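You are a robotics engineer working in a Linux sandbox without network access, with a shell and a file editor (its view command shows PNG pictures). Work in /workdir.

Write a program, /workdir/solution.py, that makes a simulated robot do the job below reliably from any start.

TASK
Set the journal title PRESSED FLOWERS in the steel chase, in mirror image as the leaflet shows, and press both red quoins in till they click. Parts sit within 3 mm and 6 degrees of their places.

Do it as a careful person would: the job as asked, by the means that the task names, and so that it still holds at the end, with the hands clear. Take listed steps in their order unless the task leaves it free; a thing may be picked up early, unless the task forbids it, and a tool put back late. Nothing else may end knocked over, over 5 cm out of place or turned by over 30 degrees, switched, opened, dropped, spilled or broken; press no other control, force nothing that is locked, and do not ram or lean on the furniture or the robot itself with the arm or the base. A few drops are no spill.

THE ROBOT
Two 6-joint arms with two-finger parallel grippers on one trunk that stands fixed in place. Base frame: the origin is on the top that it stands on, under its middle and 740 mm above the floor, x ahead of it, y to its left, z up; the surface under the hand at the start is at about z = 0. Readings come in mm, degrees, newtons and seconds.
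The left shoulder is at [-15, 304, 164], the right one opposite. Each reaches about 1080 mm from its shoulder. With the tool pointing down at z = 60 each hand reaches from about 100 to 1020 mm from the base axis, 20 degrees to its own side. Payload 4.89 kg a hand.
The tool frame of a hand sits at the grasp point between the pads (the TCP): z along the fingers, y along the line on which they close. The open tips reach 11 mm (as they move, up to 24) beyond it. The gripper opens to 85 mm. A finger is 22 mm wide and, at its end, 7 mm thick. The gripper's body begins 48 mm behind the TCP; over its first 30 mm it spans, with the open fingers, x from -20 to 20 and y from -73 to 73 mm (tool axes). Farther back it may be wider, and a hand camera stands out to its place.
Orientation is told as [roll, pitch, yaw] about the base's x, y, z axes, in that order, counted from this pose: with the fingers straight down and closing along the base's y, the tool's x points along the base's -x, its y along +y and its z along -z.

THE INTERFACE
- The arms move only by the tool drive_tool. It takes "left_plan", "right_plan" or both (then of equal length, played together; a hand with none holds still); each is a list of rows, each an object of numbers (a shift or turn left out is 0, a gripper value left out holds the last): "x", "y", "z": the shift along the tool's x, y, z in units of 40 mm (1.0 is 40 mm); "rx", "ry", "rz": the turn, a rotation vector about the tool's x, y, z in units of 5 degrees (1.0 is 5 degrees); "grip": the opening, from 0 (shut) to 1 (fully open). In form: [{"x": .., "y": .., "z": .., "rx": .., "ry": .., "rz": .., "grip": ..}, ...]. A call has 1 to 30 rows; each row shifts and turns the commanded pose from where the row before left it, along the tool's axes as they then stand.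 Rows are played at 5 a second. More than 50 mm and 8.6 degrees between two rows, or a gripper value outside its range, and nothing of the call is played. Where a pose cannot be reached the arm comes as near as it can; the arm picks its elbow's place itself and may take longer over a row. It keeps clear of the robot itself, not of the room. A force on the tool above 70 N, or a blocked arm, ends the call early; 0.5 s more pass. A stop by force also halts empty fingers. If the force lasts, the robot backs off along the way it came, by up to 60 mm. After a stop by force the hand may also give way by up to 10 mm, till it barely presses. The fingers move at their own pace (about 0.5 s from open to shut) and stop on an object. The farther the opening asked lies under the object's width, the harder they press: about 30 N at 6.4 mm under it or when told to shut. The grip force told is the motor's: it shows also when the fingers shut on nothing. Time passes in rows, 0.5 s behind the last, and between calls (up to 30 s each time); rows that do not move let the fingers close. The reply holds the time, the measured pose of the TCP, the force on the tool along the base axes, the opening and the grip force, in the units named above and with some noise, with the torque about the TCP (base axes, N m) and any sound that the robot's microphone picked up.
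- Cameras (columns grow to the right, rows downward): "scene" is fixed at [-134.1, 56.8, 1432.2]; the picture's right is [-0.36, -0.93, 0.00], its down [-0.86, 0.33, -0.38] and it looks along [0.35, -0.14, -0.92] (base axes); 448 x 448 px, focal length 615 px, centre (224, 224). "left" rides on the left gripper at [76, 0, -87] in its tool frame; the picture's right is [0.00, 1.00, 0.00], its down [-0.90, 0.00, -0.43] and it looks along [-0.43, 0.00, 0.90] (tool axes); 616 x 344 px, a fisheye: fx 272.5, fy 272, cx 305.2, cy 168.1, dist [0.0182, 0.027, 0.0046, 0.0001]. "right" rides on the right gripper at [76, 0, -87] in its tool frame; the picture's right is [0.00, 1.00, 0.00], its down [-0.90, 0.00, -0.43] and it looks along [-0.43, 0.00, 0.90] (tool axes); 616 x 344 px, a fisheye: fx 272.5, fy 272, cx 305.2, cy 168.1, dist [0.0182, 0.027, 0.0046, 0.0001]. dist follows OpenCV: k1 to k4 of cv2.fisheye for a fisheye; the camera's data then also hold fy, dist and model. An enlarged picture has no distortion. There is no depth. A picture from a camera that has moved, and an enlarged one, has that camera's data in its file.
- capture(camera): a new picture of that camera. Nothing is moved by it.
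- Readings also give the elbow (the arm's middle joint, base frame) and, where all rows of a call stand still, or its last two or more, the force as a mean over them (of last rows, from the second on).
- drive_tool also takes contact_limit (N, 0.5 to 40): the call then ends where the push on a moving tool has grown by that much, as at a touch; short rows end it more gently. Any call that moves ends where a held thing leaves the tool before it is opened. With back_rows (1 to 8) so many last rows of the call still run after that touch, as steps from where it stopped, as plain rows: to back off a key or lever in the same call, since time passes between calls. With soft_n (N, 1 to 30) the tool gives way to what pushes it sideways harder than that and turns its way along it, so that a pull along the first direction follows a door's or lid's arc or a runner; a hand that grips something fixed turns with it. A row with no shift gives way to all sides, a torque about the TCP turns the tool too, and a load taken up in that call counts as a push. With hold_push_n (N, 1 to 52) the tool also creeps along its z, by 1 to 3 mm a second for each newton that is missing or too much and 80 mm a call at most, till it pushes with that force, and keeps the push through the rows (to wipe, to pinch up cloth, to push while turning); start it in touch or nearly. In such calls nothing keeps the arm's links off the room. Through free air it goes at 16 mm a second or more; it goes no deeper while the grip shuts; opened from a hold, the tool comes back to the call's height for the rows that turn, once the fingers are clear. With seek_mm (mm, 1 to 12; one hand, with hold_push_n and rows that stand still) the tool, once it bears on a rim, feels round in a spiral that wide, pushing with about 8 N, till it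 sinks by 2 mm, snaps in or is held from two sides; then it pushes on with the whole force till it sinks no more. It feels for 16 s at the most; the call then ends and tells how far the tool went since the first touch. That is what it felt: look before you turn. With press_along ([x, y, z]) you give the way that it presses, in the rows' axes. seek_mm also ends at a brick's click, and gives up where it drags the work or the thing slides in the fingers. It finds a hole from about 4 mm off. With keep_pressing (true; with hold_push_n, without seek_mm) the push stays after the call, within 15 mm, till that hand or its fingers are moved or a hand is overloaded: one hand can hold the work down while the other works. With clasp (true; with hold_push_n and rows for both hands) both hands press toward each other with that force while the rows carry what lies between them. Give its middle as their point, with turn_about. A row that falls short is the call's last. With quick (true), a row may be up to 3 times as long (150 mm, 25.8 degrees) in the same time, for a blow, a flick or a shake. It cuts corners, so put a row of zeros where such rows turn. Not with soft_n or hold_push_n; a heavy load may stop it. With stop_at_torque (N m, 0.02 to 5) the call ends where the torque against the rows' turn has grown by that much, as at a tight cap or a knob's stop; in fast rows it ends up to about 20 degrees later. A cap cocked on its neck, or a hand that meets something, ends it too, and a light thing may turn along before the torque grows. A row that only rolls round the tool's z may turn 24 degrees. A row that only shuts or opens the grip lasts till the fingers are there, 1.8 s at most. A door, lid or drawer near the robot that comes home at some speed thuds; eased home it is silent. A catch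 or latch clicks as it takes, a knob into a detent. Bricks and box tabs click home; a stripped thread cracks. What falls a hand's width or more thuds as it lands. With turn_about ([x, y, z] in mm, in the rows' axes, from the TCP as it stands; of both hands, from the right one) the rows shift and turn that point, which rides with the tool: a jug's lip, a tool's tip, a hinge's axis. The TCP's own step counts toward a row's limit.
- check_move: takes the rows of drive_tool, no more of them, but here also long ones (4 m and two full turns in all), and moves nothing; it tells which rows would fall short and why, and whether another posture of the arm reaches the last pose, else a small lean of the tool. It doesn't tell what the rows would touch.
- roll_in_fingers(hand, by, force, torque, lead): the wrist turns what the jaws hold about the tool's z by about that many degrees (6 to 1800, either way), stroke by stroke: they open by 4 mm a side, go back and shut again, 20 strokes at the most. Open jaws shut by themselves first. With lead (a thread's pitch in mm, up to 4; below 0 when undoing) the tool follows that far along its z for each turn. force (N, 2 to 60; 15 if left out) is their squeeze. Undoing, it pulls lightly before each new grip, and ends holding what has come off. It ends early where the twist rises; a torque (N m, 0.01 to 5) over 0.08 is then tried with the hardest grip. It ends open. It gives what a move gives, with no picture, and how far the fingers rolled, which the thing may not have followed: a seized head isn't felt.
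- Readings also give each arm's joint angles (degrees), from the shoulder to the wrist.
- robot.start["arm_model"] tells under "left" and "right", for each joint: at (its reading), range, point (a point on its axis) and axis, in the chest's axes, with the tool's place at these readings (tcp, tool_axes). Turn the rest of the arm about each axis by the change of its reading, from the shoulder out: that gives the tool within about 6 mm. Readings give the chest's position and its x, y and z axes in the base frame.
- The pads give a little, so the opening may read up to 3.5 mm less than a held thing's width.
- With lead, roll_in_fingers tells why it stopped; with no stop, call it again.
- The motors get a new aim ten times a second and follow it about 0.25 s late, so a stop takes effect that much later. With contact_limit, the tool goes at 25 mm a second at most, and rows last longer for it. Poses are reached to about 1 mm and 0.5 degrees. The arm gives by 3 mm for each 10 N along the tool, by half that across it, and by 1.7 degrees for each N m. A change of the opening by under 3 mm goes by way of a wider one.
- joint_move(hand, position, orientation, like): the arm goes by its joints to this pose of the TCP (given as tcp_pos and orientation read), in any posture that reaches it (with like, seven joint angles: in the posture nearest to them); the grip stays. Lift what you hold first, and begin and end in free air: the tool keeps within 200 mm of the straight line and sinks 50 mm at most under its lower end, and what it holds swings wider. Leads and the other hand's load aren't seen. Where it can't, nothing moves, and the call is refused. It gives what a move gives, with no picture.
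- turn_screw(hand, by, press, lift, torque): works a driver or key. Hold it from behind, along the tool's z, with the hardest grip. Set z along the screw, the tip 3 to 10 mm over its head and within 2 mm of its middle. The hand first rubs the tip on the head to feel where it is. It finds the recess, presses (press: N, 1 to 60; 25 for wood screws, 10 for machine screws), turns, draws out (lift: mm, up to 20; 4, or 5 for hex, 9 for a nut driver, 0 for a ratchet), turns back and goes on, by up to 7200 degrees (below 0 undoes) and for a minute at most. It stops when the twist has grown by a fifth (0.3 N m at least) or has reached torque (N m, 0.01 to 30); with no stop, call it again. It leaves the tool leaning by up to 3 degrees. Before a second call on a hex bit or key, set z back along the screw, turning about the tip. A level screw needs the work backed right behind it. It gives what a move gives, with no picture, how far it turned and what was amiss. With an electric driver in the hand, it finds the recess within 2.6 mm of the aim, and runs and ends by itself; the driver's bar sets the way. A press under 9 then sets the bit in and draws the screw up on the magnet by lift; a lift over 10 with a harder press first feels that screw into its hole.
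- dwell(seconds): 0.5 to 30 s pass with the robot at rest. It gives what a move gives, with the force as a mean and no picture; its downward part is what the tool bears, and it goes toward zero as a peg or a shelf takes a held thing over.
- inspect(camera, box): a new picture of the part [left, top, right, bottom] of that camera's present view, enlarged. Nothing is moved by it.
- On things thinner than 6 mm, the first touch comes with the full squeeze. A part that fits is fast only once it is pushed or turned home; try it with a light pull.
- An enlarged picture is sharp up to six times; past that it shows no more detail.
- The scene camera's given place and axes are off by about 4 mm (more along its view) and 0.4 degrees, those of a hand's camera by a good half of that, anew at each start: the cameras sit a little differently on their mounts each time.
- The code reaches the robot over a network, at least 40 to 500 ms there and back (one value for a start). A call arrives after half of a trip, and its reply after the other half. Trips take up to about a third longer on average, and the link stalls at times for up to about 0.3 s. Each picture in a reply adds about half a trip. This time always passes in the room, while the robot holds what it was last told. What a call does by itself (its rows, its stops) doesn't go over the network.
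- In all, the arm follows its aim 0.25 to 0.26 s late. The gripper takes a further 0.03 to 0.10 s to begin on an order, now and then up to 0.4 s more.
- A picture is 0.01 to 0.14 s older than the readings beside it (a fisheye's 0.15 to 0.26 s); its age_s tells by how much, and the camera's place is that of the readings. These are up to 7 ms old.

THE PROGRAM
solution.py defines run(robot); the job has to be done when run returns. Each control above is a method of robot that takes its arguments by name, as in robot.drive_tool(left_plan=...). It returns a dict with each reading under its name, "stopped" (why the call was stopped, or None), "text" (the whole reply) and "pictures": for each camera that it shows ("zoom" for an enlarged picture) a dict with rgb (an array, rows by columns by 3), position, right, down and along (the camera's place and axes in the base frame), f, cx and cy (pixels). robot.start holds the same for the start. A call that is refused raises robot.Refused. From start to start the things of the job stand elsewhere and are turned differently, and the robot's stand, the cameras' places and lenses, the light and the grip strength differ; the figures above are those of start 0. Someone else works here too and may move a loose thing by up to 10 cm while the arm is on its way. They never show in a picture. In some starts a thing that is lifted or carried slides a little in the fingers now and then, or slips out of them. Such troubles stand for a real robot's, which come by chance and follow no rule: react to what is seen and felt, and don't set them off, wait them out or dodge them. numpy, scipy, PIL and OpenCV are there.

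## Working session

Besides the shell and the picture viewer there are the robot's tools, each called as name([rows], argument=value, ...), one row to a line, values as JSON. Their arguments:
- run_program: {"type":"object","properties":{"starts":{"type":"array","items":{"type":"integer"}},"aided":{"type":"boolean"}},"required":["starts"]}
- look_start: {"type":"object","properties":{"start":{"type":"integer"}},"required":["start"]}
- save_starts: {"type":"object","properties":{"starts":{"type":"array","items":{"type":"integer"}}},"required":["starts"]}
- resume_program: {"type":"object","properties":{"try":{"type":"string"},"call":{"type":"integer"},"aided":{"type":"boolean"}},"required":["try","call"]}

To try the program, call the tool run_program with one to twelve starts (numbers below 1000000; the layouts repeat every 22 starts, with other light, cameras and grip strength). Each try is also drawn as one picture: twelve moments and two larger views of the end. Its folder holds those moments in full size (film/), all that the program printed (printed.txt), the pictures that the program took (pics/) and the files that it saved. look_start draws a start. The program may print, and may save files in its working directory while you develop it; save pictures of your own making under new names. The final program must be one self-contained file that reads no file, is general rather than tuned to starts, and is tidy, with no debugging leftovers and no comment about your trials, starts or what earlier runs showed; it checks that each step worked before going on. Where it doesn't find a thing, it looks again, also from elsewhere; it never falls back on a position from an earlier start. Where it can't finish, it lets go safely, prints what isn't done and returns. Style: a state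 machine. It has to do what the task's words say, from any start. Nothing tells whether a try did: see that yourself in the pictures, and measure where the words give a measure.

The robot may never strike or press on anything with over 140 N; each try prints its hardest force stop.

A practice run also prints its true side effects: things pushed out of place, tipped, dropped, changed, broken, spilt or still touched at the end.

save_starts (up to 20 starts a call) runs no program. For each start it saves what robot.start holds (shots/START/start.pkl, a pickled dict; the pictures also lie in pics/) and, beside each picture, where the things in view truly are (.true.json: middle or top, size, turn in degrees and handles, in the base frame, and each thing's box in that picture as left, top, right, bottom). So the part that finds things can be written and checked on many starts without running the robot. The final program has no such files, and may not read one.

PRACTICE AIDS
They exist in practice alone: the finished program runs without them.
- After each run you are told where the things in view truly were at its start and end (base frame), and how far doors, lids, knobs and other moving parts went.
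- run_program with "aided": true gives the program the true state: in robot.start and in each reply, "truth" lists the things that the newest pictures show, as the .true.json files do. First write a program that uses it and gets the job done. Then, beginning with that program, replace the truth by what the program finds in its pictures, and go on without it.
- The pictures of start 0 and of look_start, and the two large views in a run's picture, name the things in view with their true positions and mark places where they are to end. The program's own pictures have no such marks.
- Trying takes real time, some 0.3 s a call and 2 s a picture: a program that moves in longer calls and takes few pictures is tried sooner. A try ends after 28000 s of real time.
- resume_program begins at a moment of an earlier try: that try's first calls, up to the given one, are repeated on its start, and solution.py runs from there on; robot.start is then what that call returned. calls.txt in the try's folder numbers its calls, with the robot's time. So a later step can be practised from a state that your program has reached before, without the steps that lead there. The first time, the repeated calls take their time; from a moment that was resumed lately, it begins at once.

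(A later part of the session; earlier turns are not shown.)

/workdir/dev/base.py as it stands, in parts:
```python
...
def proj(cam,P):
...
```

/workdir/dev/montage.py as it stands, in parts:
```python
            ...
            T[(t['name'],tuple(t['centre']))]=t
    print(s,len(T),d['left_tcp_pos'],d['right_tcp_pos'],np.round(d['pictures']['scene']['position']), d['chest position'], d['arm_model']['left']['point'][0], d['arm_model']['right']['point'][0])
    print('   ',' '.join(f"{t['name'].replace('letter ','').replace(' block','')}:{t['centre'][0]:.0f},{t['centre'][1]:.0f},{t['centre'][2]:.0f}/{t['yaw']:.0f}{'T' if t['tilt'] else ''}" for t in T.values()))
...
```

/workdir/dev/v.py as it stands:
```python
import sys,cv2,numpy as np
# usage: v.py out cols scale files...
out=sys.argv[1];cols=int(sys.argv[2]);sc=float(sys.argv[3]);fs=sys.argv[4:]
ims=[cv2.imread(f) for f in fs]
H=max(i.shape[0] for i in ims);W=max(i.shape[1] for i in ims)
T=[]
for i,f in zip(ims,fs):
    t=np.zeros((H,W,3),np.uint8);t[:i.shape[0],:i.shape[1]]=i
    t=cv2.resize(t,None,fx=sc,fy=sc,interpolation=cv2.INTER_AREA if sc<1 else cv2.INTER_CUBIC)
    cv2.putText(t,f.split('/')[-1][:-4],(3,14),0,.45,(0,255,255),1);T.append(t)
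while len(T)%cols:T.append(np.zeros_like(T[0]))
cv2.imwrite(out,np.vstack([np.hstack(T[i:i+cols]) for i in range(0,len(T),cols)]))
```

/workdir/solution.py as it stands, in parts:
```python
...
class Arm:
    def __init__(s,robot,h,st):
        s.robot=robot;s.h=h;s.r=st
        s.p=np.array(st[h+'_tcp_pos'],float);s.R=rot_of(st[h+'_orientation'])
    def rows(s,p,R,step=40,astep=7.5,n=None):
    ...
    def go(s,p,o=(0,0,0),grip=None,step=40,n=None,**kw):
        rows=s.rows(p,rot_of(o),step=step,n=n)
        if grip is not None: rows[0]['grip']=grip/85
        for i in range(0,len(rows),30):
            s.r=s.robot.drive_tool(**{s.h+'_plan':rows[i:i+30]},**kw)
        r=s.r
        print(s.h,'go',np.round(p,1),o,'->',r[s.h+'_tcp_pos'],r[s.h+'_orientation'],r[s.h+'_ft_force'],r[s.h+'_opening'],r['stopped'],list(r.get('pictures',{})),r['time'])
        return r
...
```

View /workdir/dev/v.png

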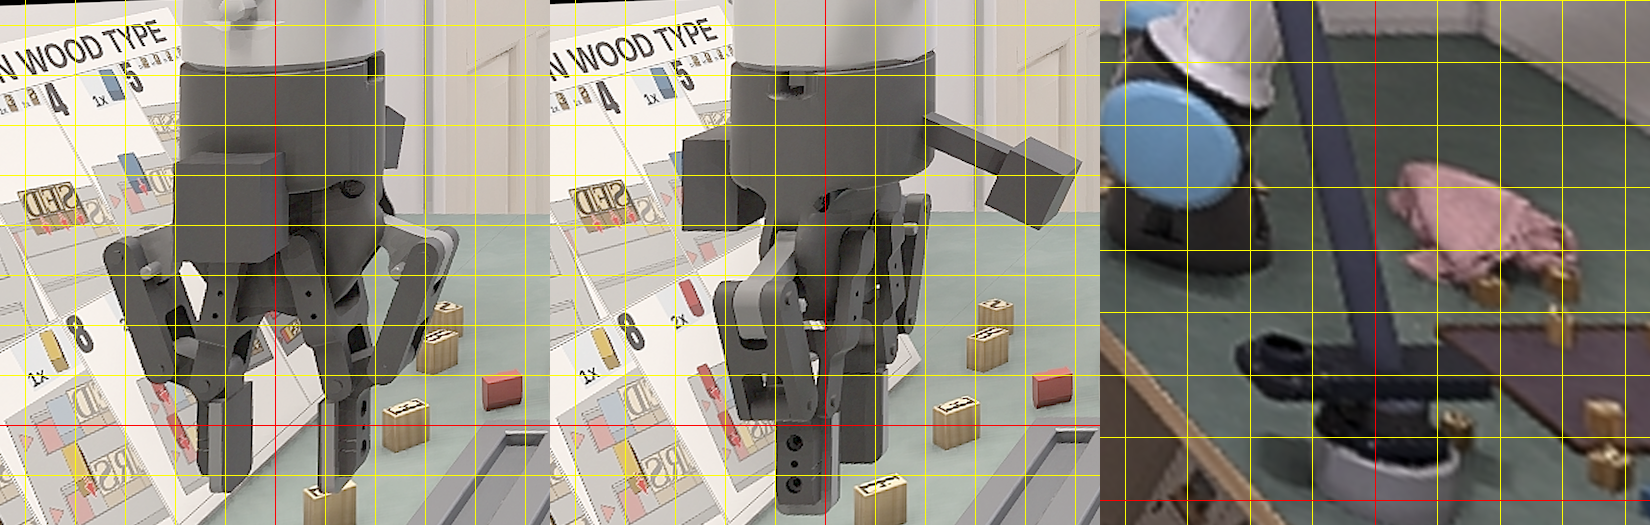

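```bash
cd /workdir; mkdir -p src
cat > src/20_motion.py <<'E'
# --------------------------------------------------------------------------- geometry
# A tool pose is (x, y, z, roll, pitch, yaw); its yaw is not wrapped, so it also tells the wrist's turn.


def wrap(degrees):
    return (degrees + 180.0) % 360.0 - 180.0


def unit(v):
    return v / np.linalg.norm(v, axis=-1, keepdims=True)


def turn(axis, degrees):
    return Rotation.from_euler(axis, degrees, degrees=True).as_matrix()


def heading(v):
    return math.degrees(math.atan2(v[1], v[0]))


def axes_of(pose):
    return turn("xyz", np.asarray(pose, float)[..., 3:]) @ TOOL_DOWN


def pose_of(position, axes):
    return np.r_[position, Rotation.from_matrix(axes @ TOOL_DOWN).as_euler("xyz", degrees=True)]


def shifted(pose, by):
    return np.r_[pose[:3] + by, pose[3:]]


def tip_reach(opening):
    """How far the finger tips stand beyond the TCP."""
    return 24.3 - 57.2 + math.sqrt(57.2 ** 2 - (opening / 2 - 6.2) ** 2)


class Frame:
    """A rigid placement: axes in columns, and an origin."""

    def __init__(self, axes, origin):
        self.axes = np.asarray(axes, float)
        self.origin = np.asarray(origin, float)

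    @classmethod
    def flat(cls, x, y, z, yaw):
        return cls(turn("z", yaw), (x, y, z))

    @classmethod
    def tool(cls, pose):
        return cls(axes_of(pose), pose[:3])

    @property
    def yaw(self):
        return heading(self.axes[:, 0])

    def __call__(self, points):
        return np.asarray(points, float) @ self.axes.T + self.origin

    def __matmul__(self, other):
        return Frame(self.axes @ other.axes, self(other.origin))

    def inverse(self):
        return Frame(self.axes.T, -self.origin @ self.axes)

    def nudged(self, step):
        """Shifted by step[:3] and turned about its origin by the rotation vector step[3:] (radians)."""
        return Frame(cv2.Rodrigues(np.array(step[3:], float))[0] @ self.axes, self.origin + step[:3])


class Box:
    """An obstacle, with the distance to keep from it."""

    def __init__(self, frame, size, margin):
        self.frame, self.half, self.margin = frame, np.asarray(size, float) / 2, margin

    def distance(self, points):
        over = np.abs((points - self.frame.origin) @ self.frame.axes) - self.half
        return np.linalg.norm(np.maximum(over, 0), axis=-1) + np.minimum(over.max(-1), 0)


def capsule_distance(points, start, end, radius):
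    """Points (poses, n, 3) against one capsule for each pose."""
    start, along = start[..., None, :], (end - start)[..., None, :]
    share = np.clip(((points - start) * along).sum(-1) / (along * along).sum(-1), 0, 1)
    return np.linalg.norm(points - start - share[..., None] * along, axis=-1) - radius


def hand_balls(opening):
    """The hand as balls (x, y, z, radius) in the tool frame."""
    tip, half = tip_reach(opening), opening / 2
    balls = [(0, 0, -70, 24), (0, 0, -105, 42), (0, 0, -140, 42), (83, 0, -98, 23), (55, 0, -115, 14),
             (-44, -10, -92, 20), (-44, 10, -92, 20)]
    for s in (-1, 1):
        for x in (-10.5, -5.5, 0, 5.5, 10.5):
            for y, back in ((0.5, 0.5), (6.5, 0.5), (0.5, 8), (9.5, 8), (0.5, 16), (13, 16), (13, 26)):
                balls.append((x, s * (half + y), tip - back, 0.5))
        for x in (-8, 8):
            balls += [(x, s * (half + 17), tip - 46, 13), (x, s * (half / 2 + 37), tip - 68, 13),
                      (x, s * 60, -66, 14), (x, s * 35, -70, 14)]
    return np.array(balls, float)


def interpolate(path, step, swing):
    """Poses along a path of way points, at most step mm and swing degrees apart."""
    poses = [path[0]]
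    for a, b in zip(path[:-1], path[1:]):
        count = math.ceil(max(np.linalg.norm(b[:3] - a[:3]) / step, np.linalg.norm(b[3:] - a[3:]) / swing, 1))
        poses += list(np.linspace(a, b, count + 1)[1:])
    return np.array(poses)


def rows_along(poses):
    """The rows of drive_tool that lead from the first pose through the others."""
    axes, rows = axes_of(poses), []
    for i in range(len(poses) - 1):
        shift = (poses[i + 1, :3] - poses[i, :3]) @ axes[i] / 40
        spin = Rotation.from_matrix(axes[i].T @ axes[i + 1]).as_rotvec(degrees=True) / 5
        rows.append(dict(zip(("x", "y", "z", "rx", "ry", "rz"), map(float, np.r_[shift, spin]))))
    return rows


# --------------------------------------------------------------------------- arms


class Arm:
    """One arm: its readings, its shape for collision tests and its moves."""

    def __init__(self, robot, name):
        self.robot, self.name = robot, name
        self.side = 1 if name == "left" else -1
        self.base = np.add(robot.start["chest position"], robot.start["arm_model"][name]["point"][0])
        self.park = np.r_[self.base[:2] + (-35, self.side * 380), 300, 0, 0, self.side * 20]
        self.mount = Frame(np.eye(3), np.zeros(3))      # the true camera in the frame of the given one
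        self.other = None
        self.read(robot.start)

    def read(self, reply):
        self.pose = self.unwound(np.r_[reply[self.name + "_tcp_pos"], reply[self.name + "_orientation"]])
        self.opening = reply[self.name + "_opening"]
        self.force = np.array(reply.get(self.name + "_mean force", reply[self.name + "_ft_force"]), float)
        self.text = reply["text"]

    def solve(self, poses):
        """For each pose: how far it is within the joints' ranges, the last joint's angle, the links as capsules."""
        poses = np.atleast_2d(poses)
        axes, up = axes_of(poses), np.array([0.0, 0.0, 1.0])
        tool_x, tool_z = axes[:, :, 0], axes[:, :, 2]
        hub = poses[:, :3] - 242 * tool_z
        out = hub - self.base
        radius = np.hypot(out[:, 0], out[:, 1])
        bearing = np.arctan2(out[:, 1], out[:, 0]) + self.side * np.arcsin(np.minimum(134 / radius, 1))
        ahead = np.c_[np.cos(bearing), np.sin(bearing), 0 * bearing]
        aside = self.side * np.cross(ahead, up)
        link = unit(self.side * np.cross(aside, tool_z))
        wrist = hub - 100 * link
        far, high = ((wrist - self.base) * ahead).sum(1), wrist[:, 2] - self.base[2]
        span = np.hypot(far, high)
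        bend = np.arccos(np.clip((span ** 2 - 425 ** 2 - 392 ** 2) / (2 * 425 * 392), -1, 1))
        lean = np.arctan2(far, high) - np.arctan2(392 * np.sin(bend), 425 + 392 * np.cos(bend))
        elbow = self.base + 425 * (np.sin(lean)[:, None] * ahead + np.cos(lean)[:, None] * up)
        rough = poses[:, 5] - np.degrees(bearing)
        exact = np.degrees(np.arctan2((np.cross(link, tool_x) * tool_z).sum(1), -(link * tool_x).sum(1)))
        twist = rough + wrap(exact - rough)
        slack = np.min([radius - 175, span - 150, 795 - span, far - 20, 164 - np.abs(twist),
                        np.degrees(lean) + 88, 50 - np.degrees(np.arcsin(np.abs((aside * tool_z).sum(1))))], axis=0)
        foot = self.base * (1, 1, 0) + 0 * ahead
        links = [(foot, foot + 45 * up, 78), (foot + 60 * up, foot + 175 * up, 62),
                 (self.base + 38 * aside, self.base + 155 * aside, 62),
                 (self.base + 138 * aside, elbow + 138 * aside, 52), (elbow + 155 * aside, elbow + 10 * aside, 60),
                 (elbow + 7 * aside, wrist - 127 * aside, 42), (wrist - 145 * aside, wrist, 42),
                 (wrist, hub, 42), (hub - 20 * tool_z, hub + 100 * tool_z, 42)]
        return slack, twist, links

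    def unwound(self, pose):
        """The same pose with the yaw that the last joint can take."""
        pose = np.array(pose, float)
        pose[5] -= 360 * round(self.solve(pose)[1][0] / 360)
        return pose

    def capsules(self):
        """The arm as it stands, with its hand."""
        tool = Frame.tool(self.pose)
        links = [(a[0], b[0], radius) for a, b, radius in self.solve(self.pose)[2]]
        return links + [(tool((0, 0, -40)), tool((0, 0, -100)), 80), (tool((0, 0, -110)), tool((83, 0, -98)), 30)]

    def clearance(self, poses, obstacles, opening, load=None):
        """The least room to spare over these poses; below 0 where one is out of reach or too near something."""
        poses = np.atleast_2d(poses)
        slack, _, links = self.solve(poses)
        room = slack.min()
        if room < 0:
            return room
        balls = hand_balls(opening)
        if load is not None:
            balls = np.vstack([balls, np.c_[load, np.zeros(len(load))]])
        hand = np.einsum("nij,kj->nki", axes_of(poses), balls[:, :3]) + poses[:, None, :3]
        counts = (4, 10, 4, 10, 5, 3, 4)
        limbs = np.concatenate([np.linspace(a, b, n, axis=1) for (a, b, _), n in zip(links[2:], counts)], axis=1)
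        girth = np.repeat([radius for _, _, radius in links[2:]], counts)
        points, radii = np.concatenate([limbs, hand], axis=1), np.r_[girth, balls[:, 3]]
        for first, own in ((sum(counts[:4]), links[:3]), (sum(counts[:6]), [links[3], links[5]])):
            for link in own:
                room = min(room, (capsule_distance(points[:, first:], *link) - radii[first:]).min() - 8)
        for link in self.other.capsules() + [MAST_POLE]:
            room = min(room, (capsule_distance(points, *link) - radii).min() - 12)
        for box in obstacles:
            if room < 0:
                break
            low = points[..., 2] - radii < box.frame.origin[2] + np.abs(box.frame.axes[2]) @ box.half + 30
            if low.any():
                gaps = box.distance(points[low]) - np.broadcast_to(radii, low.shape)[low]
                room = min(room, gaps.min() - box.margin)
        return room

    def arc(self, a, b):
        """Way points from a to b that swing round the arm's base."""
        ends = [p[:2] - self.base[:2] for p in (a, b)]
        radii = np.linspace(*np.linalg.norm(ends, axis=1), 7)
        angles = np.radians(np.linspace(*map(heading, ends), 7))
        path = np.linspace(a, b, 7)
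        path[:, :2] = self.base[:2] + radii[:, None] * np.c_[np.cos(angles), np.sin(angles)]
        return list(path)

    def routes(self, start, goal, obstacles, opening, load=None):
        """Clear paths from start to goal, the plainest first."""
        floor = min(0, self.clearance(start, obstacles, opening, load) - 0.5)

        def leg(a, b):
            for path in ([a, b], self.arc(a, b)):
                if self.clearance(interpolate(path, 15, 8), obstacles, opening, load) >= floor:
                    return path[1:]
            return None

        height, middle = max(start[2], goal[2]), (start[5] + goal[5]) / 2
        options = [[], [np.r_[start[:2], height, start[3:]], np.r_[goal[:2], height, goal[3:]]]]
        hubs = [np.array(xy) * (1, self.side) for xy in ((300, 0), (330, 180), (250, -150), (400, 350), (350, -330))]
        hubs.sort(key=lambda xy: np.linalg.norm(xy - start[:2]) + np.linalg.norm(xy - goal[:2]))
        for lift in (0, 60, 150):
            above = [np.r_[p[:2], height + lift, p[3:]] for p in (start, goal)]
            for xy in hubs:
                at = np.r_[xy, height + lift]
                for via in ([np.r_[at, 0, 0, middle]], [np.r_[at, start[3:]], np.r_[at, goal[3:]]]):
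                    options += [via, [above[0]] + via + [above[1]]] if lift else [via]
        for via in options:
            path = [start]
            for stop in via + [goal]:
                more = leg(path[-1], stop) if np.abs(stop - path[-1]).max() > 1e-6 else []
                if more is None:
                    break
                path += more
            else:
                yield path

    def allows(self, path):
        """Whether the robot's own test lets the arm follow the path."""
        poses = interpolate(path, 150, 40)[:31]
        return "fall short" not in self.robot.check_move(**{self.name + "_plan": rows_along(poses)})["text"]

    def drive(self, rows, **options):
        """Plays the rows; gives the reason if the robot stopped them early."""
        for first in range(0, len(rows), 30):
            reply = self.robot.drive_tool(**{self.name + "_plan": rows[first:first + 30]}, **options)
            self.read(reply)
            if reply["stopped"]:
                return reply["stopped"]
        return None

    def follow(self, path, step=45.0, opening=None, **options):
        """Goes from where the tool stands through the way points."""
        rows = rows_along(interpolate([self.pose] + list(path), step, 8.0))
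        if opening is not None:
            rows[0]["grip"] = opening / FULL_OPENING
        return self.drive(rows, **options)

    def settle(self, pose, within):
        """Corrects what the last move has left over."""
        for _ in range(3):
            if np.linalg.norm(self.pose[:3] - pose[:3]) < within and np.abs(self.pose[3:] - pose[3:]).max() < 0.6:
                return
            self.follow([pose])

    def grip(self, opening):
        self.drive([{"grip": opening / FULL_OPENING}, {}, {}])


E
cat > src/00_head.py <<'E'
"""Sets PRESSED FLOWERS in the steel chase, in mirror image, and locks both rows with the red quoins.

Units are mm, degrees and newtons, in the robot's base frame unless said otherwise.
"""
import base64
import itertools
import math
import zlib

import cv2
import numpy as np
from scipy import ndimage
from scipy.optimize import least_squares
from scipy.spatial.transform import Rotation

# The robot.
TOOL_DOWN = np.diag([-1.0, 1.0, -1.0])
FULL_OPENING = 85.0
PAD_HALF_WIDTH = 11.0
CAMERA_AXES = np.array([[0.0, -0.902, -0.431], [1.0, 0.0, 0.0], [0.0, -0.431, 0.902]])   # in the tool frame
CAMERA_PLACE = np.array([76.0, 0.0, -87.5])
MAST_POLE = (np.array([0.0, 0.0, 110.0]), np.array([-170.0, 0.0, 900.0]), 22.0)

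E
cat > dev/build.sh <<'E'
#!/bin/bash
cd /workdir; cat src/*.py "$@" > solution.py; python3 -c "import ast;ast.parse(open('solution.py').read())"
E
chmod +x dev/build.sh
cat > dev/collect.py <<'E'

import pickle, time
def run(robot):
    L,R=Arm(robot,'left'),Arm(robot,'right');L.other=R;R.other=L
    obst=[Box(Frame.flat(-18,0,107,0),(190,60,30),8),Box(Frame.flat(0,0,45,0),(100,100,90),5),Box(Frame.flat(0,0,-20,0),(3000,3000,100),5),
          Box(Frame(turn('y',29.1),(430+73+15,20,132-8)),(34,700,302),5),Box(Frame.flat(760,0,500,0),(200,3000,1000),5)]
    log=[];truth={}
    def note(r):
        for t in r.get('truth',[]): truth[(t['name'],tuple(t['centre']))]=t
    note(robot.start)
    def go(a,goal,op=85):
        goal=a.unwound(goal)
        if a.clearance(goal,obst,op)<0: print('bad goal',a.name,goal);return False
        for path in itertools.islice(a.routes(a.pose,goal,obst,op),3):
            if a.allows(path):
                s=a.follow(path[1:],opening=op)
                if s: print('STOP',s)
                return True
            print('not allowed',a.name,np.round(path))
        print('no route',a.name,goal);return False
    def shot(a,tag,box):
        r=robot.inspect(camera=a.name,box=box);note(r);log.append((tag,a.name,a.pose.copy(),r['pictures']['zoom']))
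    def look(target,dist,yaw,pitch,off=-10):
        ax=axes_of([0,0,0,0,pitch,yaw]);ray=CAMERA_AXES@[0,math.sin(math.radians(off)),math.cos(math.radians(off))]
        return np.r_[np.array(target)-ax@(CAMERA_PLACE+dist*ray),0,pitch,yaw]
    for a in (L,R): a.follow([np.r_[a.pose[:2],max(a.pose[2],320),a.pose[3:]]])
    go(R,R.park)
    ch=[t for t in robot.start['truth'] if 'chase' in t['name']][0]
    for a in (L,R):
        s=a.side
        for x,y,z in ((490,130,280),(490,380,280),(360,370,220),(350,110,220),(200,140,220)):
            if go(a,[x,s*y,z,0,13,0]): shot(a,'survey',[160,0,450,200])
        for yaw in (-90,0,90):
            for pitch in (15,0):
                if go(a,look(ch['centre'][:2]+[13],185,s*yaw,pitch)): shot(a,'chase',[155,0,455,270]);break
        if a is L and CLOSE:
            P=[t for t in truth.values() if 'chase' not in t['name']]
            for t in P:
                c=list(t['centre'][:2])+[t['foot_top_z'][1]]
                for yaw in (0,-90,90,180):
                    p=a.unwound(look(c,150,yaw,25,0))
                    if a.clearance(p,obst,60)>0 and go(a,p,60): shot(a,'close '+t['name']+str(t['centre']),[260,123,350,213]);break
            for nm,c in CLOSE:
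                if go(a,look(c,150,0,25,0),60): shot(a,'close '+nm,[245,108,365,228])
        go(a,a.park)
    pickle.dump((log,list(truth.values())),open('look.pkl','wb'))
    for t in truth.values():
        if 'quoin' in t['name']: print(t)
E
python3 - <<'E'
import sys; sys.path.insert(0,'/workdir/dev')
import pickle,numpy as np
c=pickle.load(open('/workdir/shots/7/start.pkl','rb'))['pictures']['scene']
for u,v in ((813-672,361),(1142-672,323)):
    d=c['along']+c['right']*(u/1.5-c['cx'])/c['f']+c['down']*(v/1.5-c['cy'])/c['f'];print(c['position']+d*(29-c['position'][2])/d[2])
E
```

```text
[370.93217475 303.91461501  29.        ]
[ 319.38663188 -223.58477978   29.        ]
```

```bash
cd /workdir; cat >> dev/collect.py <<'E'
CLOSE=[('B',(371,304,29)),('T',(319,-224,29)),('narrow',(165,-101,20)),('quoin',(425,-92,22))]
E
dev/build.sh dev/collect.py
```

```text
(no output)
```

run_program(starts=[7], aided=true)

```text
start 7: the program ran to its end; ended at 137 s after 106 calls; force stops 0; side effects: none; picture: runs/008_start7/film.png
truly, at the start (base frame, mm): steel chase middle [300.0, 10.0, 7.0], turned -90.0 degrees; letter p block middle [211.0, 53.0, 12.0], turned -101.0 degrees; letter r block middle [500.0, -300.0, 12.0], turned 14.0 degrees; letter e block middle [277.0, 261.0, 18.0], turned -144.0 degrees; letter s block middle [55.0, -235.0, 12.0], turned 110.0 degrees; letter s block middle [283.0, -400.0, 12.0], turned -7.0 degrees; letter e block middle [399.0, 69.0, 12.0], turned 134.0 degrees; letter d block middle [384.0, -82.0, 12.0], turned -179.0 degrees; wide spacer block middle [209.0, 116.0, 10.0], turned -155.0 degrees; letter f block middle [130.0, 259.0, 12.0], turned -41.0 degrees; letter l block middle [109.0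, 167.0, 12.0], turned -4.0 degrees; letter o block middle [121.0, 111.0, 12.0], turned -7.0 degrees; letter w block middle [400.0, -11.0, 12.0], turned 77.0 degrees; letter e block middle [440.0, 35.0, 12.0], turned 164.0 degrees; letter r block middle [365.0, 377.0, 12.0], turned -172.0 degrees; letter s block middle [183.0, -45.0, 12.0], turned -121.0 degrees
truly, at the end (base frame, mm): steel chase middle [300.0, 10.0, 7.0], turned -90.0 degrees; letter p block middle [211.0, 53.0, 12.0], turned -101.0 degrees; letter r block middle [500.0, -300.0, 12.0], turned 14.0 degrees; letter e block middle [277.0, 261.0, 18.0], turned -144.0 degrees; letter s block middle [55.0, -235.0, 12.0], turned 110.0 degrees; letter s block middle [283.0, -400.0, 12.0], turned -7.0 degrees; letter e block middle [399.0, 69.0, 12.0], turned 134.0 degrees; letter d block middle [384.0, -82.0, 12.0], turned -179.0 degrees; wide spacer block middle [209.0, 116.0, 10.0], turned -155.0 degrees; letter f block middle [130.0, 259.0, 12.0], turned -41.0 degrees; letter l block middle [109.0, 167.0, 12.0], turned -4.0 degrees; letter o block middle [121.0, 111.0, 12.0], turned -7.0 degrees; letter w block middle [400.0, -11.0, 12.0], turned 77.0 degrees; letter e block middle [440.0, 35.0, 12.0], turned 164.0 degrees; letter r block middle [365.0, 377.0, 12.0], turned -172.0 degrees; letter s block middle [183.0, -45.0, 12.0], turned -121.0 degrees
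bad goal left [401.48774629 304.          67.52479495   0.          25.
   0.        ]
bad goal left [455.48774629 -92.          60.52479495   0.          25.
   0.        ]
```

```bash
cd /workdir; R=$(ls -d runs/* | tail -1); cat $R/printed.txt | cut -c1-200 | head -30; Z=($R/pics/*zoom.png); echo ${#Z[@]}; python3 dev/v.py dev/v.png 8 0.4 ${Z[@]}
```

```text
bad goal left [401.48774629 304.          67.52479495   0.          25.
   0.        ]
bad goal left [455.48774629 -92.          60.52479495   0.          25.
   0.        ]
32
```

View /workdir/dev/v.png

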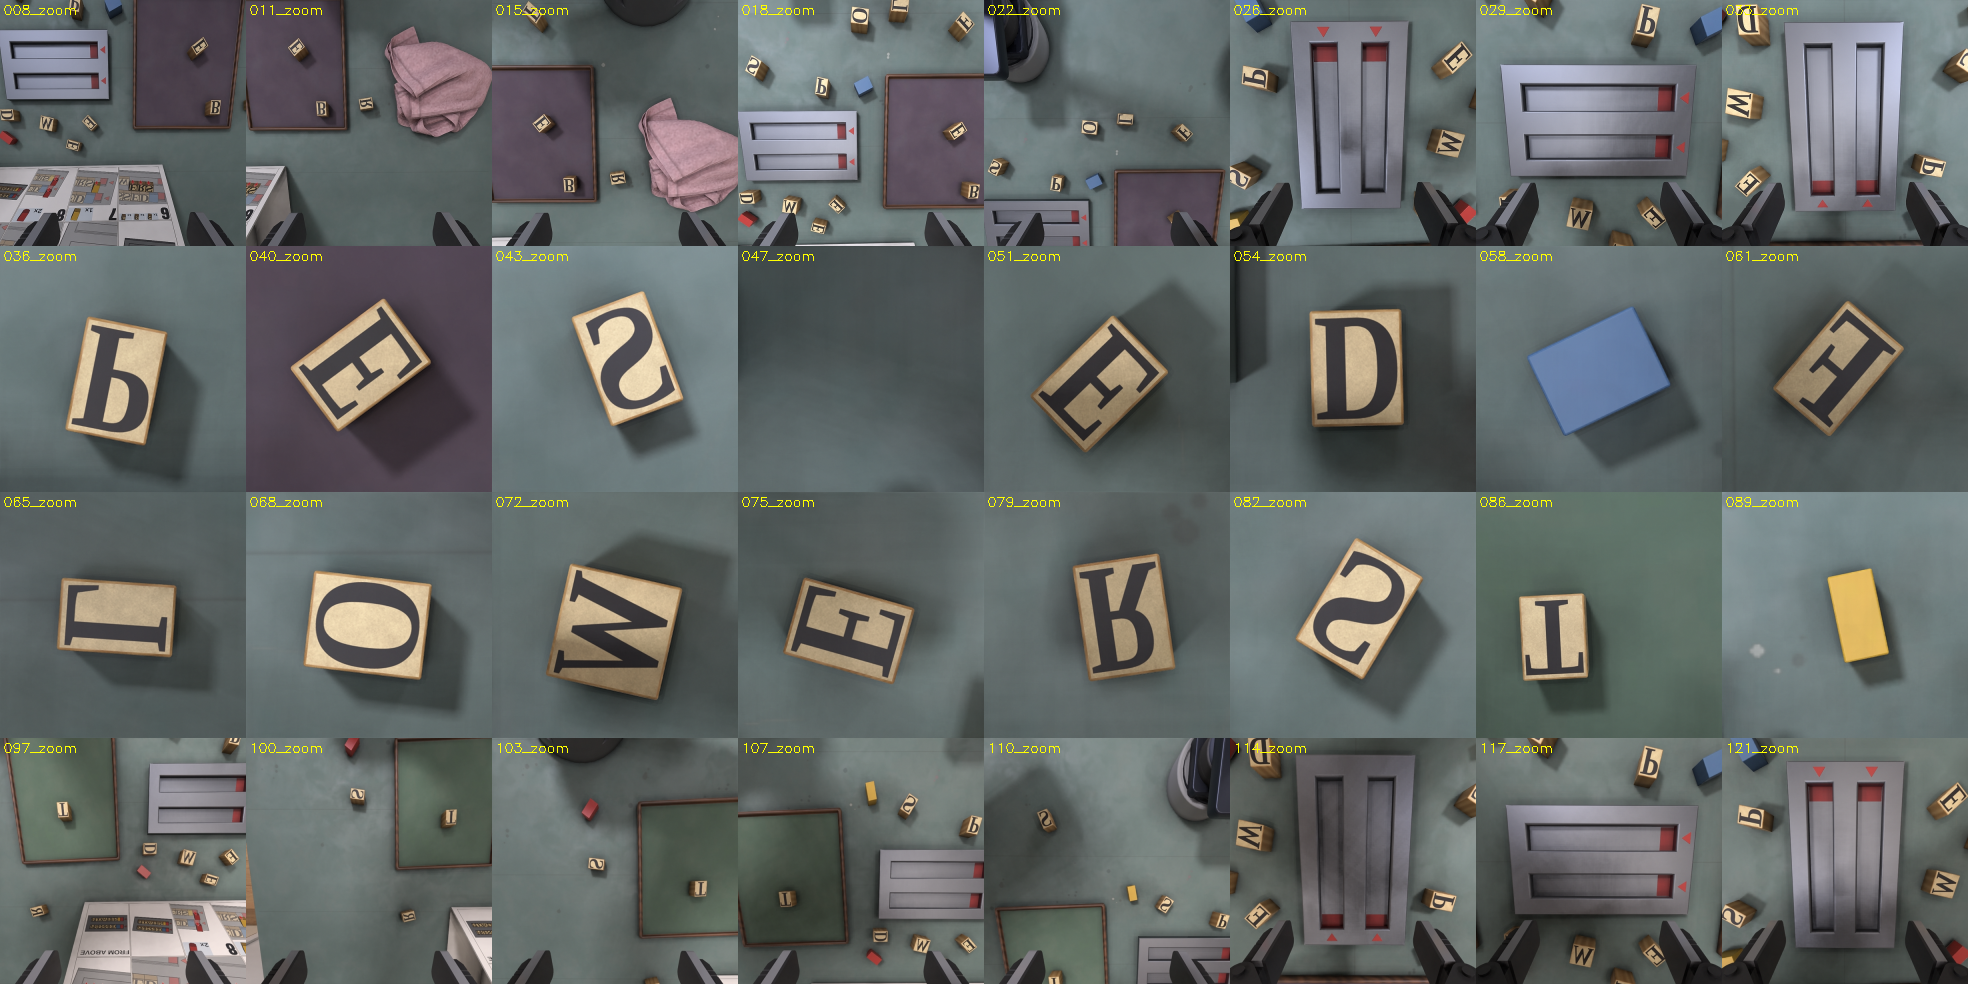

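```bash
cd /workdir; python3 - <<'E'
import pickle,numpy as np
log,T=pickle.load(open('runs/008_start7/look.pkl','rb'))
for tag,a,p,c in log[9:13]: print(tag,np.round(p,1),c['position'],c['along'],c['f'],c['cx'],c['cy'],c['age_s'])
for tag,a,p,c in log[:8]: print(tag,np.round(p,1),c['f'],c['cx'],c['cy'])
for t in T: 
    if 'letter' not in t['name']: print(t)
E
sed -n 34,50p runs/008_start7/calls.txt | tr '\n' ';'
```

```text
close letter e block[277.0, 261.0, 18.0] [ 3.093e+02  2.630e+02  6.590e+01 -5.000e-01  2.500e+01 -1.000e-01] [277.  262.9 177.2] [ 0.0096 -0.0031 -1.    ] 1827.9 309.4 308.7 0.17
close letter s block[55.0, -235.0, 12.0] [ 8.780e+01 -2.378e+02  6.140e+01  5.000e-01  2.470e+01  2.000e-01] [  55.6 -238.3  172.7] [ 0.0124  0.0024 -0.9999] 1827.9 309.4 308.7 0.182
close letter s block[283.0, -400.0, 12.0] [ 2.545e+02 -3.537e+02  5.900e+01  3.000e-01  2.500e+01  7.910e+01] [ 248.3 -385.5  170.3] [-0.0024  0.0089 -1.    ] 1827.9 309.4 308.7 0.167
close letter e block[399.0, 69.0, 12.0] [ 4.01e+02  4.10e+01  6.09e+01 -2.00e-01  2.46e+01 -9.03e+01] [401.2  72.9 172.3] [-0.0029 -0.0155 -0.9999] 1827.9 309.4 308.7 0.17
survey [489.6 130.  279.5   0.   12.9   0. ] 461.5 308.3 456.9
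survey [ 4.887e+02  3.820e+02  2.778e+02 -1.000e-01  1.300e+01  0.000e+00] 461.5 308.3 456.9
survey [360.4 372.4 221.1   0.   12.9   0. ] 461.5 308.3 456.9
survey [ 3.490e+02  1.102e+02  2.205e+02  3.000e-01  1.330e+01 -1.000e-01] 461.5 308.3 456.9
survey [ 1.983e+02  1.392e+02  2.196e+02 -5.000e-01  1.290e+01 -1.000e-01] 461.5 308.3 456.9
chase [ 3.027e+02 -4.030e+01  9.500e+01 -1.000e-01  1.520e+01 -9.000e+01] 442.9 308.3 384.6
chase [3.492e+02 9.900e+00 9.220e+01 3.000e-01 1.510e+01 2.000e-01] 442.9 308.3 384.6
chase [2.996e+02 5.820e+01 9.270e+01 1.000e-01 1.530e+01 9.000e+01] 442.9 308.3 384.6
{'name': 'steel chase', 'centre': [300.0, 10.0, 7.0], 'size': [190.0, 112.0, 13.0], 'yaw': -90.0, 'tilt': 0, 'foot_top_z': [0.0, 13.0]}
{'name': 'wide spacer block', 'centre': [209.0, 116.0, 10.0], 'size': [18.0, 24.0, 20.0], 'yaw': -155.0, 'tilt': 0, 'foot_top_z': [0.0, 20.0]}
34 38.1 s inspect;35 38.6 s check_move;36 42.0 s drive_tool;37 42.3 s inspect;38 42.7 s check_move;39 45.9 s drive_tool;40 46.2 s inspect;41 46.7 s check_move;42 51.9 s drive_tool;43 52.2 s inspect;44 52.7 s check_move;45 54.3 s drive_tool;46 54.5 s inspect;47 55.1 s check_move;48 58.3 s drive_tool;49 58.6 s inspect;50 59.1 s check_move;
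```

```bash
cd /workdir; cat > dev/t.py <<'E'

import pickle
def run(robot):
    print(list(robot.start))
    if 'arm_model' not in robot.start: robot.start['arm_model']={'left':{'point':[[60,420,0]]},'right':{'point':[[60,-420,0]]}}
    L,R=Arm(robot,'left'),Arm(robot,'right');L.other=R;R.other=L
    goal=np.array([283,-369.5,60.5,0,25,90.])
    print(L.pose,R.pose)
    path=next(L.routes(L.pose,goal,[],60));print(np.round(path))
    print(robot.check_move(left_plan=rows_along(interpolate(path,45,8)))['text'])
    print(L.follow(path[1:]));print(L.text)
    print(L.follow([goal]));print(L.text[:200])
E
dev/build.sh dev/t.py
```

```text
(no output)
```

resume_program(try="runs/008_start7", call=36)

```text
start 7: the program ran to its end; ended at 46 s after 3 calls; force stops 0; side effects: none; picture: runs/009_start7/film.png
truly, at the start (base frame, mm): steel chase middle [300.0, 10.0, 7.0], turned -90.0 degrees; letter p block middle [211.0, 53.0, 12.0], turned -101.0 degrees; letter r block middle [500.0, -300.0, 12.0], turned 14.0 degrees; letter e block middle [277.0, 261.0, 18.0], turned -144.0 degrees; letter s block middle [55.0, -235.0, 12.0], turned 110.0 degrees; letter s block middle [283.0, -400.0, 12.0], turned -7.0 degrees; letter e block middle [399.0, 69.0, 12.0], turned 134.0 degrees; letter d block middle [384.0, -82.0, 12.0], turned -179.0 degrees; wide spacer block middle [209.0, 116.0, 10.0], turned -155.0 degrees; letter f block middle [130.0, 259.0, 12.0], turned -41.0 degrees; letter l block middle [109.0, 167.0, 12.0], turned -4.0 degrees; letter o block middle [121.0, 111.0, 12.0], turned -7.0 degrees; letter w block middle [400.0, -11.0, 12.0], turned 77.0 degrees; letter e block middle [440.0, 35.0, 12.0], turned 164.0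 degrees; letter r block middle [365.0, 377.0, 12.0], turned -172.0 degrees; letter s block middle [183.0, -45.0, 12.0], turned -121.0 degrees
truly, at the end (base frame, mm): steel chase middle [300.0, 10.0, 7.0], turned -90.0 degrees; letter p block middle [211.0, 53.0, 12.0], turned -101.0 degrees; letter r block middle [500.0, -300.0, 12.0], turned 14.0 degrees; letter e block middle [277.0, 261.0, 18.0], turned -144.0 degrees; letter s block middle [55.0, -235.0, 12.0], turned 110.0 degrees; letter s block middle [283.0, -400.0, 12.0], turned -7.0 degrees; letter e block middle [399.0, 69.0, 12.0], turned 134.0 degrees; letter d block middle [384.0, -82.0, 12.0], turned -179.0 degrees; wide spacer block middle [209.0, 116.0, 10.0], turned -155.0 degrees; letter w block middle [400.0, -11.0, 12.0], turned 77.0 degrees; letter e block middle [440.0, 35.0, 12.0], turned 164.0 degrees; letter r block middle [365.0, 377.0, 12.0], turned -172.0 degrees; letter s block middle [183.0, -45.0, 12.0], turned -121.0 degrees; narrow spacer block middle [165.0, -101.0, 10.0], turned -79.0 degrees; red quoin middle [204.0, -408.0, 11.0], turned -126.0 degrees; red quoin middle [425.0, -92.0, 11.0], turned -39.0 degrees
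['stopped', 'text', 'time', 'left_tcp_pos', 'left_orientation', 'left_ft_force', 'left_moment', 'left_opening', 'left_grip_force', 'left_joint angles', 'left_elbow', 'right_tcp_pos', 'right_orientation', 'right_ft_force', 'right_moment', 'right_opening', 'right_grip_force', 'right_joint angles', 'right_elbow', "left joints allow a turn about the tool's z of", 'chest position', 'chest axes', 'pictures', 'arm_model']
[ 8.830e+01 -2.374e+02  6.220e+01  3.000e-01  2.510e+01  1.000e-01] [  21.7 -802.8  298.3    0.     0.   -19.8]
[[  88. -237.   62.    0.   25.    0.]
 [ 283. -370.   60.    0.   25.   90.]]
every row is in reach
None
time: 44.6
left_tcp_pos: [250.4, -350.6, 58.1]
left_orientation: [0.0, 25.1, 77.0]
left_ft_force: [0.1, 1.2, 0.0]
left_moment: [0.0, 0.0, -0.01]
left_opening: 60.4
left_grip_force: 0.1
left_joint angles: [61.4, 41.9, 0.0, 85.2, 146.5, 73.6, 141.2]
left_elbow: [188.5, 166.6, 481.4]
left hand out of reach, approached as far as the arm can: row 11 (row 11: the arm would meet the other arm; short by 15.0 mm and 6.0 degrees)
right_tcp_pos: [21.7, -802.8, 298.3]
right_orientation: [0.0, 0.0, -19.8]
right_ft_force: [0.0, 0.1, -0.5]
right_moment: [0.01, -0.01, 0.0]
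right_opening: 85.2
right_grip_force: 0.0
right_joint angles: [-116.2, -17.9, 0.0, 112.0, 94.1, 90.0, -96.4]
right_elbow: [123.9, -305.7, 567.8]
left joints allow a turn about the tool's z of: [310.0, -30.0]
chest position: [0.0, 0.1, 163.9]
chest axes: [[1.0, 0.0, 0.0], [0.0, 1.0, 0.0], [0.0, 0.0, 1.0]]
None
time: 45.6
left_tcp_pos: [251.3, -350.8, 58.2]
left_orientation: [-0.1, 25.2, 77.4]
left_ft_force: [0.0, -0.4, -0.8]
left_moment: [0.01, 0.0, 0.0]
left_opening: 60.4
left_grip_force: 0.1
left_joint an
```

```bash
cd /workdir; cat > dev/colors.py <<'E'
import sys; sys.path.insert(0,'dev')
from base import *
import json
np.set_printoptions(precision=2,suppress=True,linewidth=200)
def ch(rgb):
    l=np.log(rgb.astype(float)+4);return np.stack([l[...,0]-l[...,2],l[...,1]-(l[...,0]+l[...,2])/2,l.mean(-1)],-1)
for s in range(22):
    d=pickle.load(open(f'shots/{s}/start.pkl','rb'));row=[]
    for cam in ('left','right'):
        c=d['pictures'][cam];im=ch(c['rgb'])
        X,Y=np.meshgrid(np.arange(380,680,6.),np.arange(-620,600,6.));P=np.c_[X.ravel(),Y.ravel(),0*X.ravel()]
        uv=proj(c,P).round().astype(int);ok=(uv[:,0]>30)&(uv[:,0]<590)&(uv[:,1]>0)&(uv[:,1]<200)
        v=im[uv[ok,1],uv[ok,0]];g=v[v[:,1]>np.percentile(v[:,1],80)-.06]
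        row.append(np.r_[np.median(g,0),np.percentile(g[:,0],[5,95])])
    print(s,*row)
log,T=pickle.load(open('runs/008_start7/look.pkl','rb'))
for tag,a,p,c in log:
    im=ch(cv2.GaussianBlur(c['rgb'],(0,0),1.5))
    if tag.startswith('close') : print(tag[6:20],'bg',np.median(im[:60].reshape(-1,3),0),'mid',np.percentile(im[270:350,280:340].reshape(-1,3),[10,90],axis=0).ravel())
E
python3 dev/colors.py
```

```text
0 [-0.09  0.07  4.87 -0.13  0.17] [-0.14  0.08  4.71 -0.17  0.1 ]
1 [-0.08  0.07  4.44 -0.14  0.04] [-0.06  0.05  4.55 -0.09  0.01]
2 [-0.03  0.1   4.53 -0.07  0.41] [-0.14  0.1   4.71 -0.17  0.11]
3 [0.13 0.06 4.49 0.1  0.46] [0.08 0.06 4.62 0.05 0.33]
4 [-0.12  0.06  4.57 -0.17 -0.01] [-0.19  0.06  4.55 -0.24  0.21]
5 [-0.11  0.07  4.54 -0.15 -0.03] [-0.1   0.07  4.46 -0.13  0.29]
6 [-0.09  0.07  4.51 -0.13  0.13] [-0.04  0.06  4.43 -0.07  0.26]
7 [-0.1   0.06  4.56 -0.12  0.08] [-0.04  0.06  4.5  -0.07  0.2 ]
8 [-0.06  0.08  4.47 -0.09  0.28] [ 0.01  0.05  4.62 -0.02  0.34]
9 [ 0.04  0.07  4.53 -0.1   0.44] [ 0.06  0.08  4.73 -0.1   0.18]
10 [-0.08  0.09  4.68 -0.11  0.07] [-0.23  0.09  4.75 -0.26 -0.19]
11 [-0.02  0.09  4.74 -0.06  0.31] [-0.05  0.08  4.77 -0.08  0.02]
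12 [-0.02  0.07  4.61 -0.07  0.04] [-0.07  0.06  4.6  -0.1  -0.01]
13 [-0.01  0.06  4.82 -0.04  0.26] [-0.14  0.08  4.63 -0.16 -0.07]
14 [-0.11  0.09  4.51 -0.13  0.34] [-0.15  0.08  4.58 -0.18  0.25]
15 [-0.05  0.09  4.95 -0.06  0.18] [-0.08  0.1   4.58 -0.12  0.  ]
16 [ 0.02  0.06  4.52 -0.11  0.51] [-0.01  0.06  4.47 -0.09  0.18]
17 [0.07 0.07 4.51 0.03 0.35] [0.1  0.07 4.42 0.07 0.45]
18 [-0.05  0.05  4.79 -0.09  0.03] [-0.08  0.05  4.8  -0.12  0.27]
19 [-0.05  0.09  4.59 -0.08  0.25] [-0.01  0.09  4.52 -0.04  0.05]
20 [0.04 0.09 4.78 0.   0.36] [0.04 0.07 4.66 0.01 0.25]
21 [-0.12  0.07  4.43 -0.15  0.29] [-0.05  0.06  4.56 -0.08  0.29]
letter p block bg [-0.13  0.05  4.8 ] mid [-0.03 -0.05  4.28  0.3   0.05  5.3 ]
letter e block bg [-0.01 -0.14  4.43] mid [-0.01 -0.04  4.24  0.31  0.05  5.26]
letter s block bg [-0.15  0.05  4.94] mid [-0.06 -0.06  4.39  0.26  0.05  5.37]
letter s block bg [-0.11  0.04  4.36] mid [-0.12  0.04  4.41 -0.09  0.06  4.51]
letter e block bg [-0.11  0.06  4.7 ] mid [ 0.   -0.05  4.02  0.35  0.06  5.1 ]
letter d block bg [-0.11  0.05  4.69] mid [ 0.05 -0.03  4.15  0.32  0.05  5.22]
wide spacer bl bg [-0.12  0.05  4.8 ] mid [-0.48 -0.03  4.89 -0.46 -0.02  4.91]
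letter f block bg [-0.11  0.06  4.67] mid [-0.04 -0.05  4.01  0.33  0.05  4.99]
letter l block bg [-0.1   0.05  4.57] mid [-0.03 -0.04  4.21  0.3   0.05  5.15]
letter o block bg [-0.11  0.04  4.72] mid [0.2  0.02 4.95 0.29 0.05 5.37]
letter w block bg [-0.09  0.06  4.71] mid [-0.02 -0.05  4.04  0.33  0.05  5.21]
letter e block bg [-0.09  0.05  4.53] mid [ 0.   -0.04  4.1   0.33  0.05  5.1 ]
letter r block bg [-0.08  0.05  4.61] mid [ 0.   -0.05  4.07  0.34  0.05  5.05]
letter s block bg [-0.12  0.05  4.88] mid [-0.04 -0.05  4.31  0.29  0.05  5.32]
T bg [-0.09  0.13  4.7 ] mid [-0.08  0.11  3.94 -0.04  0.13  4.59]
narrow bg [-0.14  0.05  4.94] mid [0.78 0.2  5.01 0.8  0.21 5.13]
```

```bash
cd /workdir; cat > dev/chase0.py <<'E'
import sys; sys.path.insert(0,'dev')
import pickle
exec(open('src/00_head.py').read());exec(open('src/20_motion.py').read())
np.set_printoptions(precision=2,suppress=True,linewidth=200)
log,T=pickle.load(open('runs/008_start7/look.pkl','rb'))
def rect(c,img,F,xs,ys):
    X,Y=np.meshgrid(xs,ys);P=F(np.stack([X,Y,0*X],-1))-c['position']
    z=P@c['along'];return cv2.remap(img,(c['cx']+c['f']*(P@c['right'])/z).astype('f4'),(c['cy']+c['f']*(P@c['down'])/z).astype('f4'),cv2.INTER_LINEAR)
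out=[]
for tag,a,p,c in log:
    if tag=='chase' and len(out)<3:
        l=np.log(c['rgb'].astype('f4')+4);g=l[...,1]-(l[...,0]+l[...,2])/2;w=l[...,0]-l[...,2];gr=l[...,1]-l[...,2]
        F=Frame.flat(300,10,13,-90);xs=np.arange(-105,105,1/3);ys=np.arange(66,-66,-1/3)
        out.append(np.hstack([np.clip(128+rect(c,x,F,xs,ys)*k,0,255) for x,k in ((g,900),(gr,900),(l.mean(-1)-4.6,120))]))
cv2.imwrite('dev/v.png',np.vstack(out))
E
python3 dev/chase0.py
```

```text
[ WARN:0@1.502] global loadsave.cpp:1063 imwrite_ Unsupported depth image for selected encoder is fallbacked to CV_8U.
```

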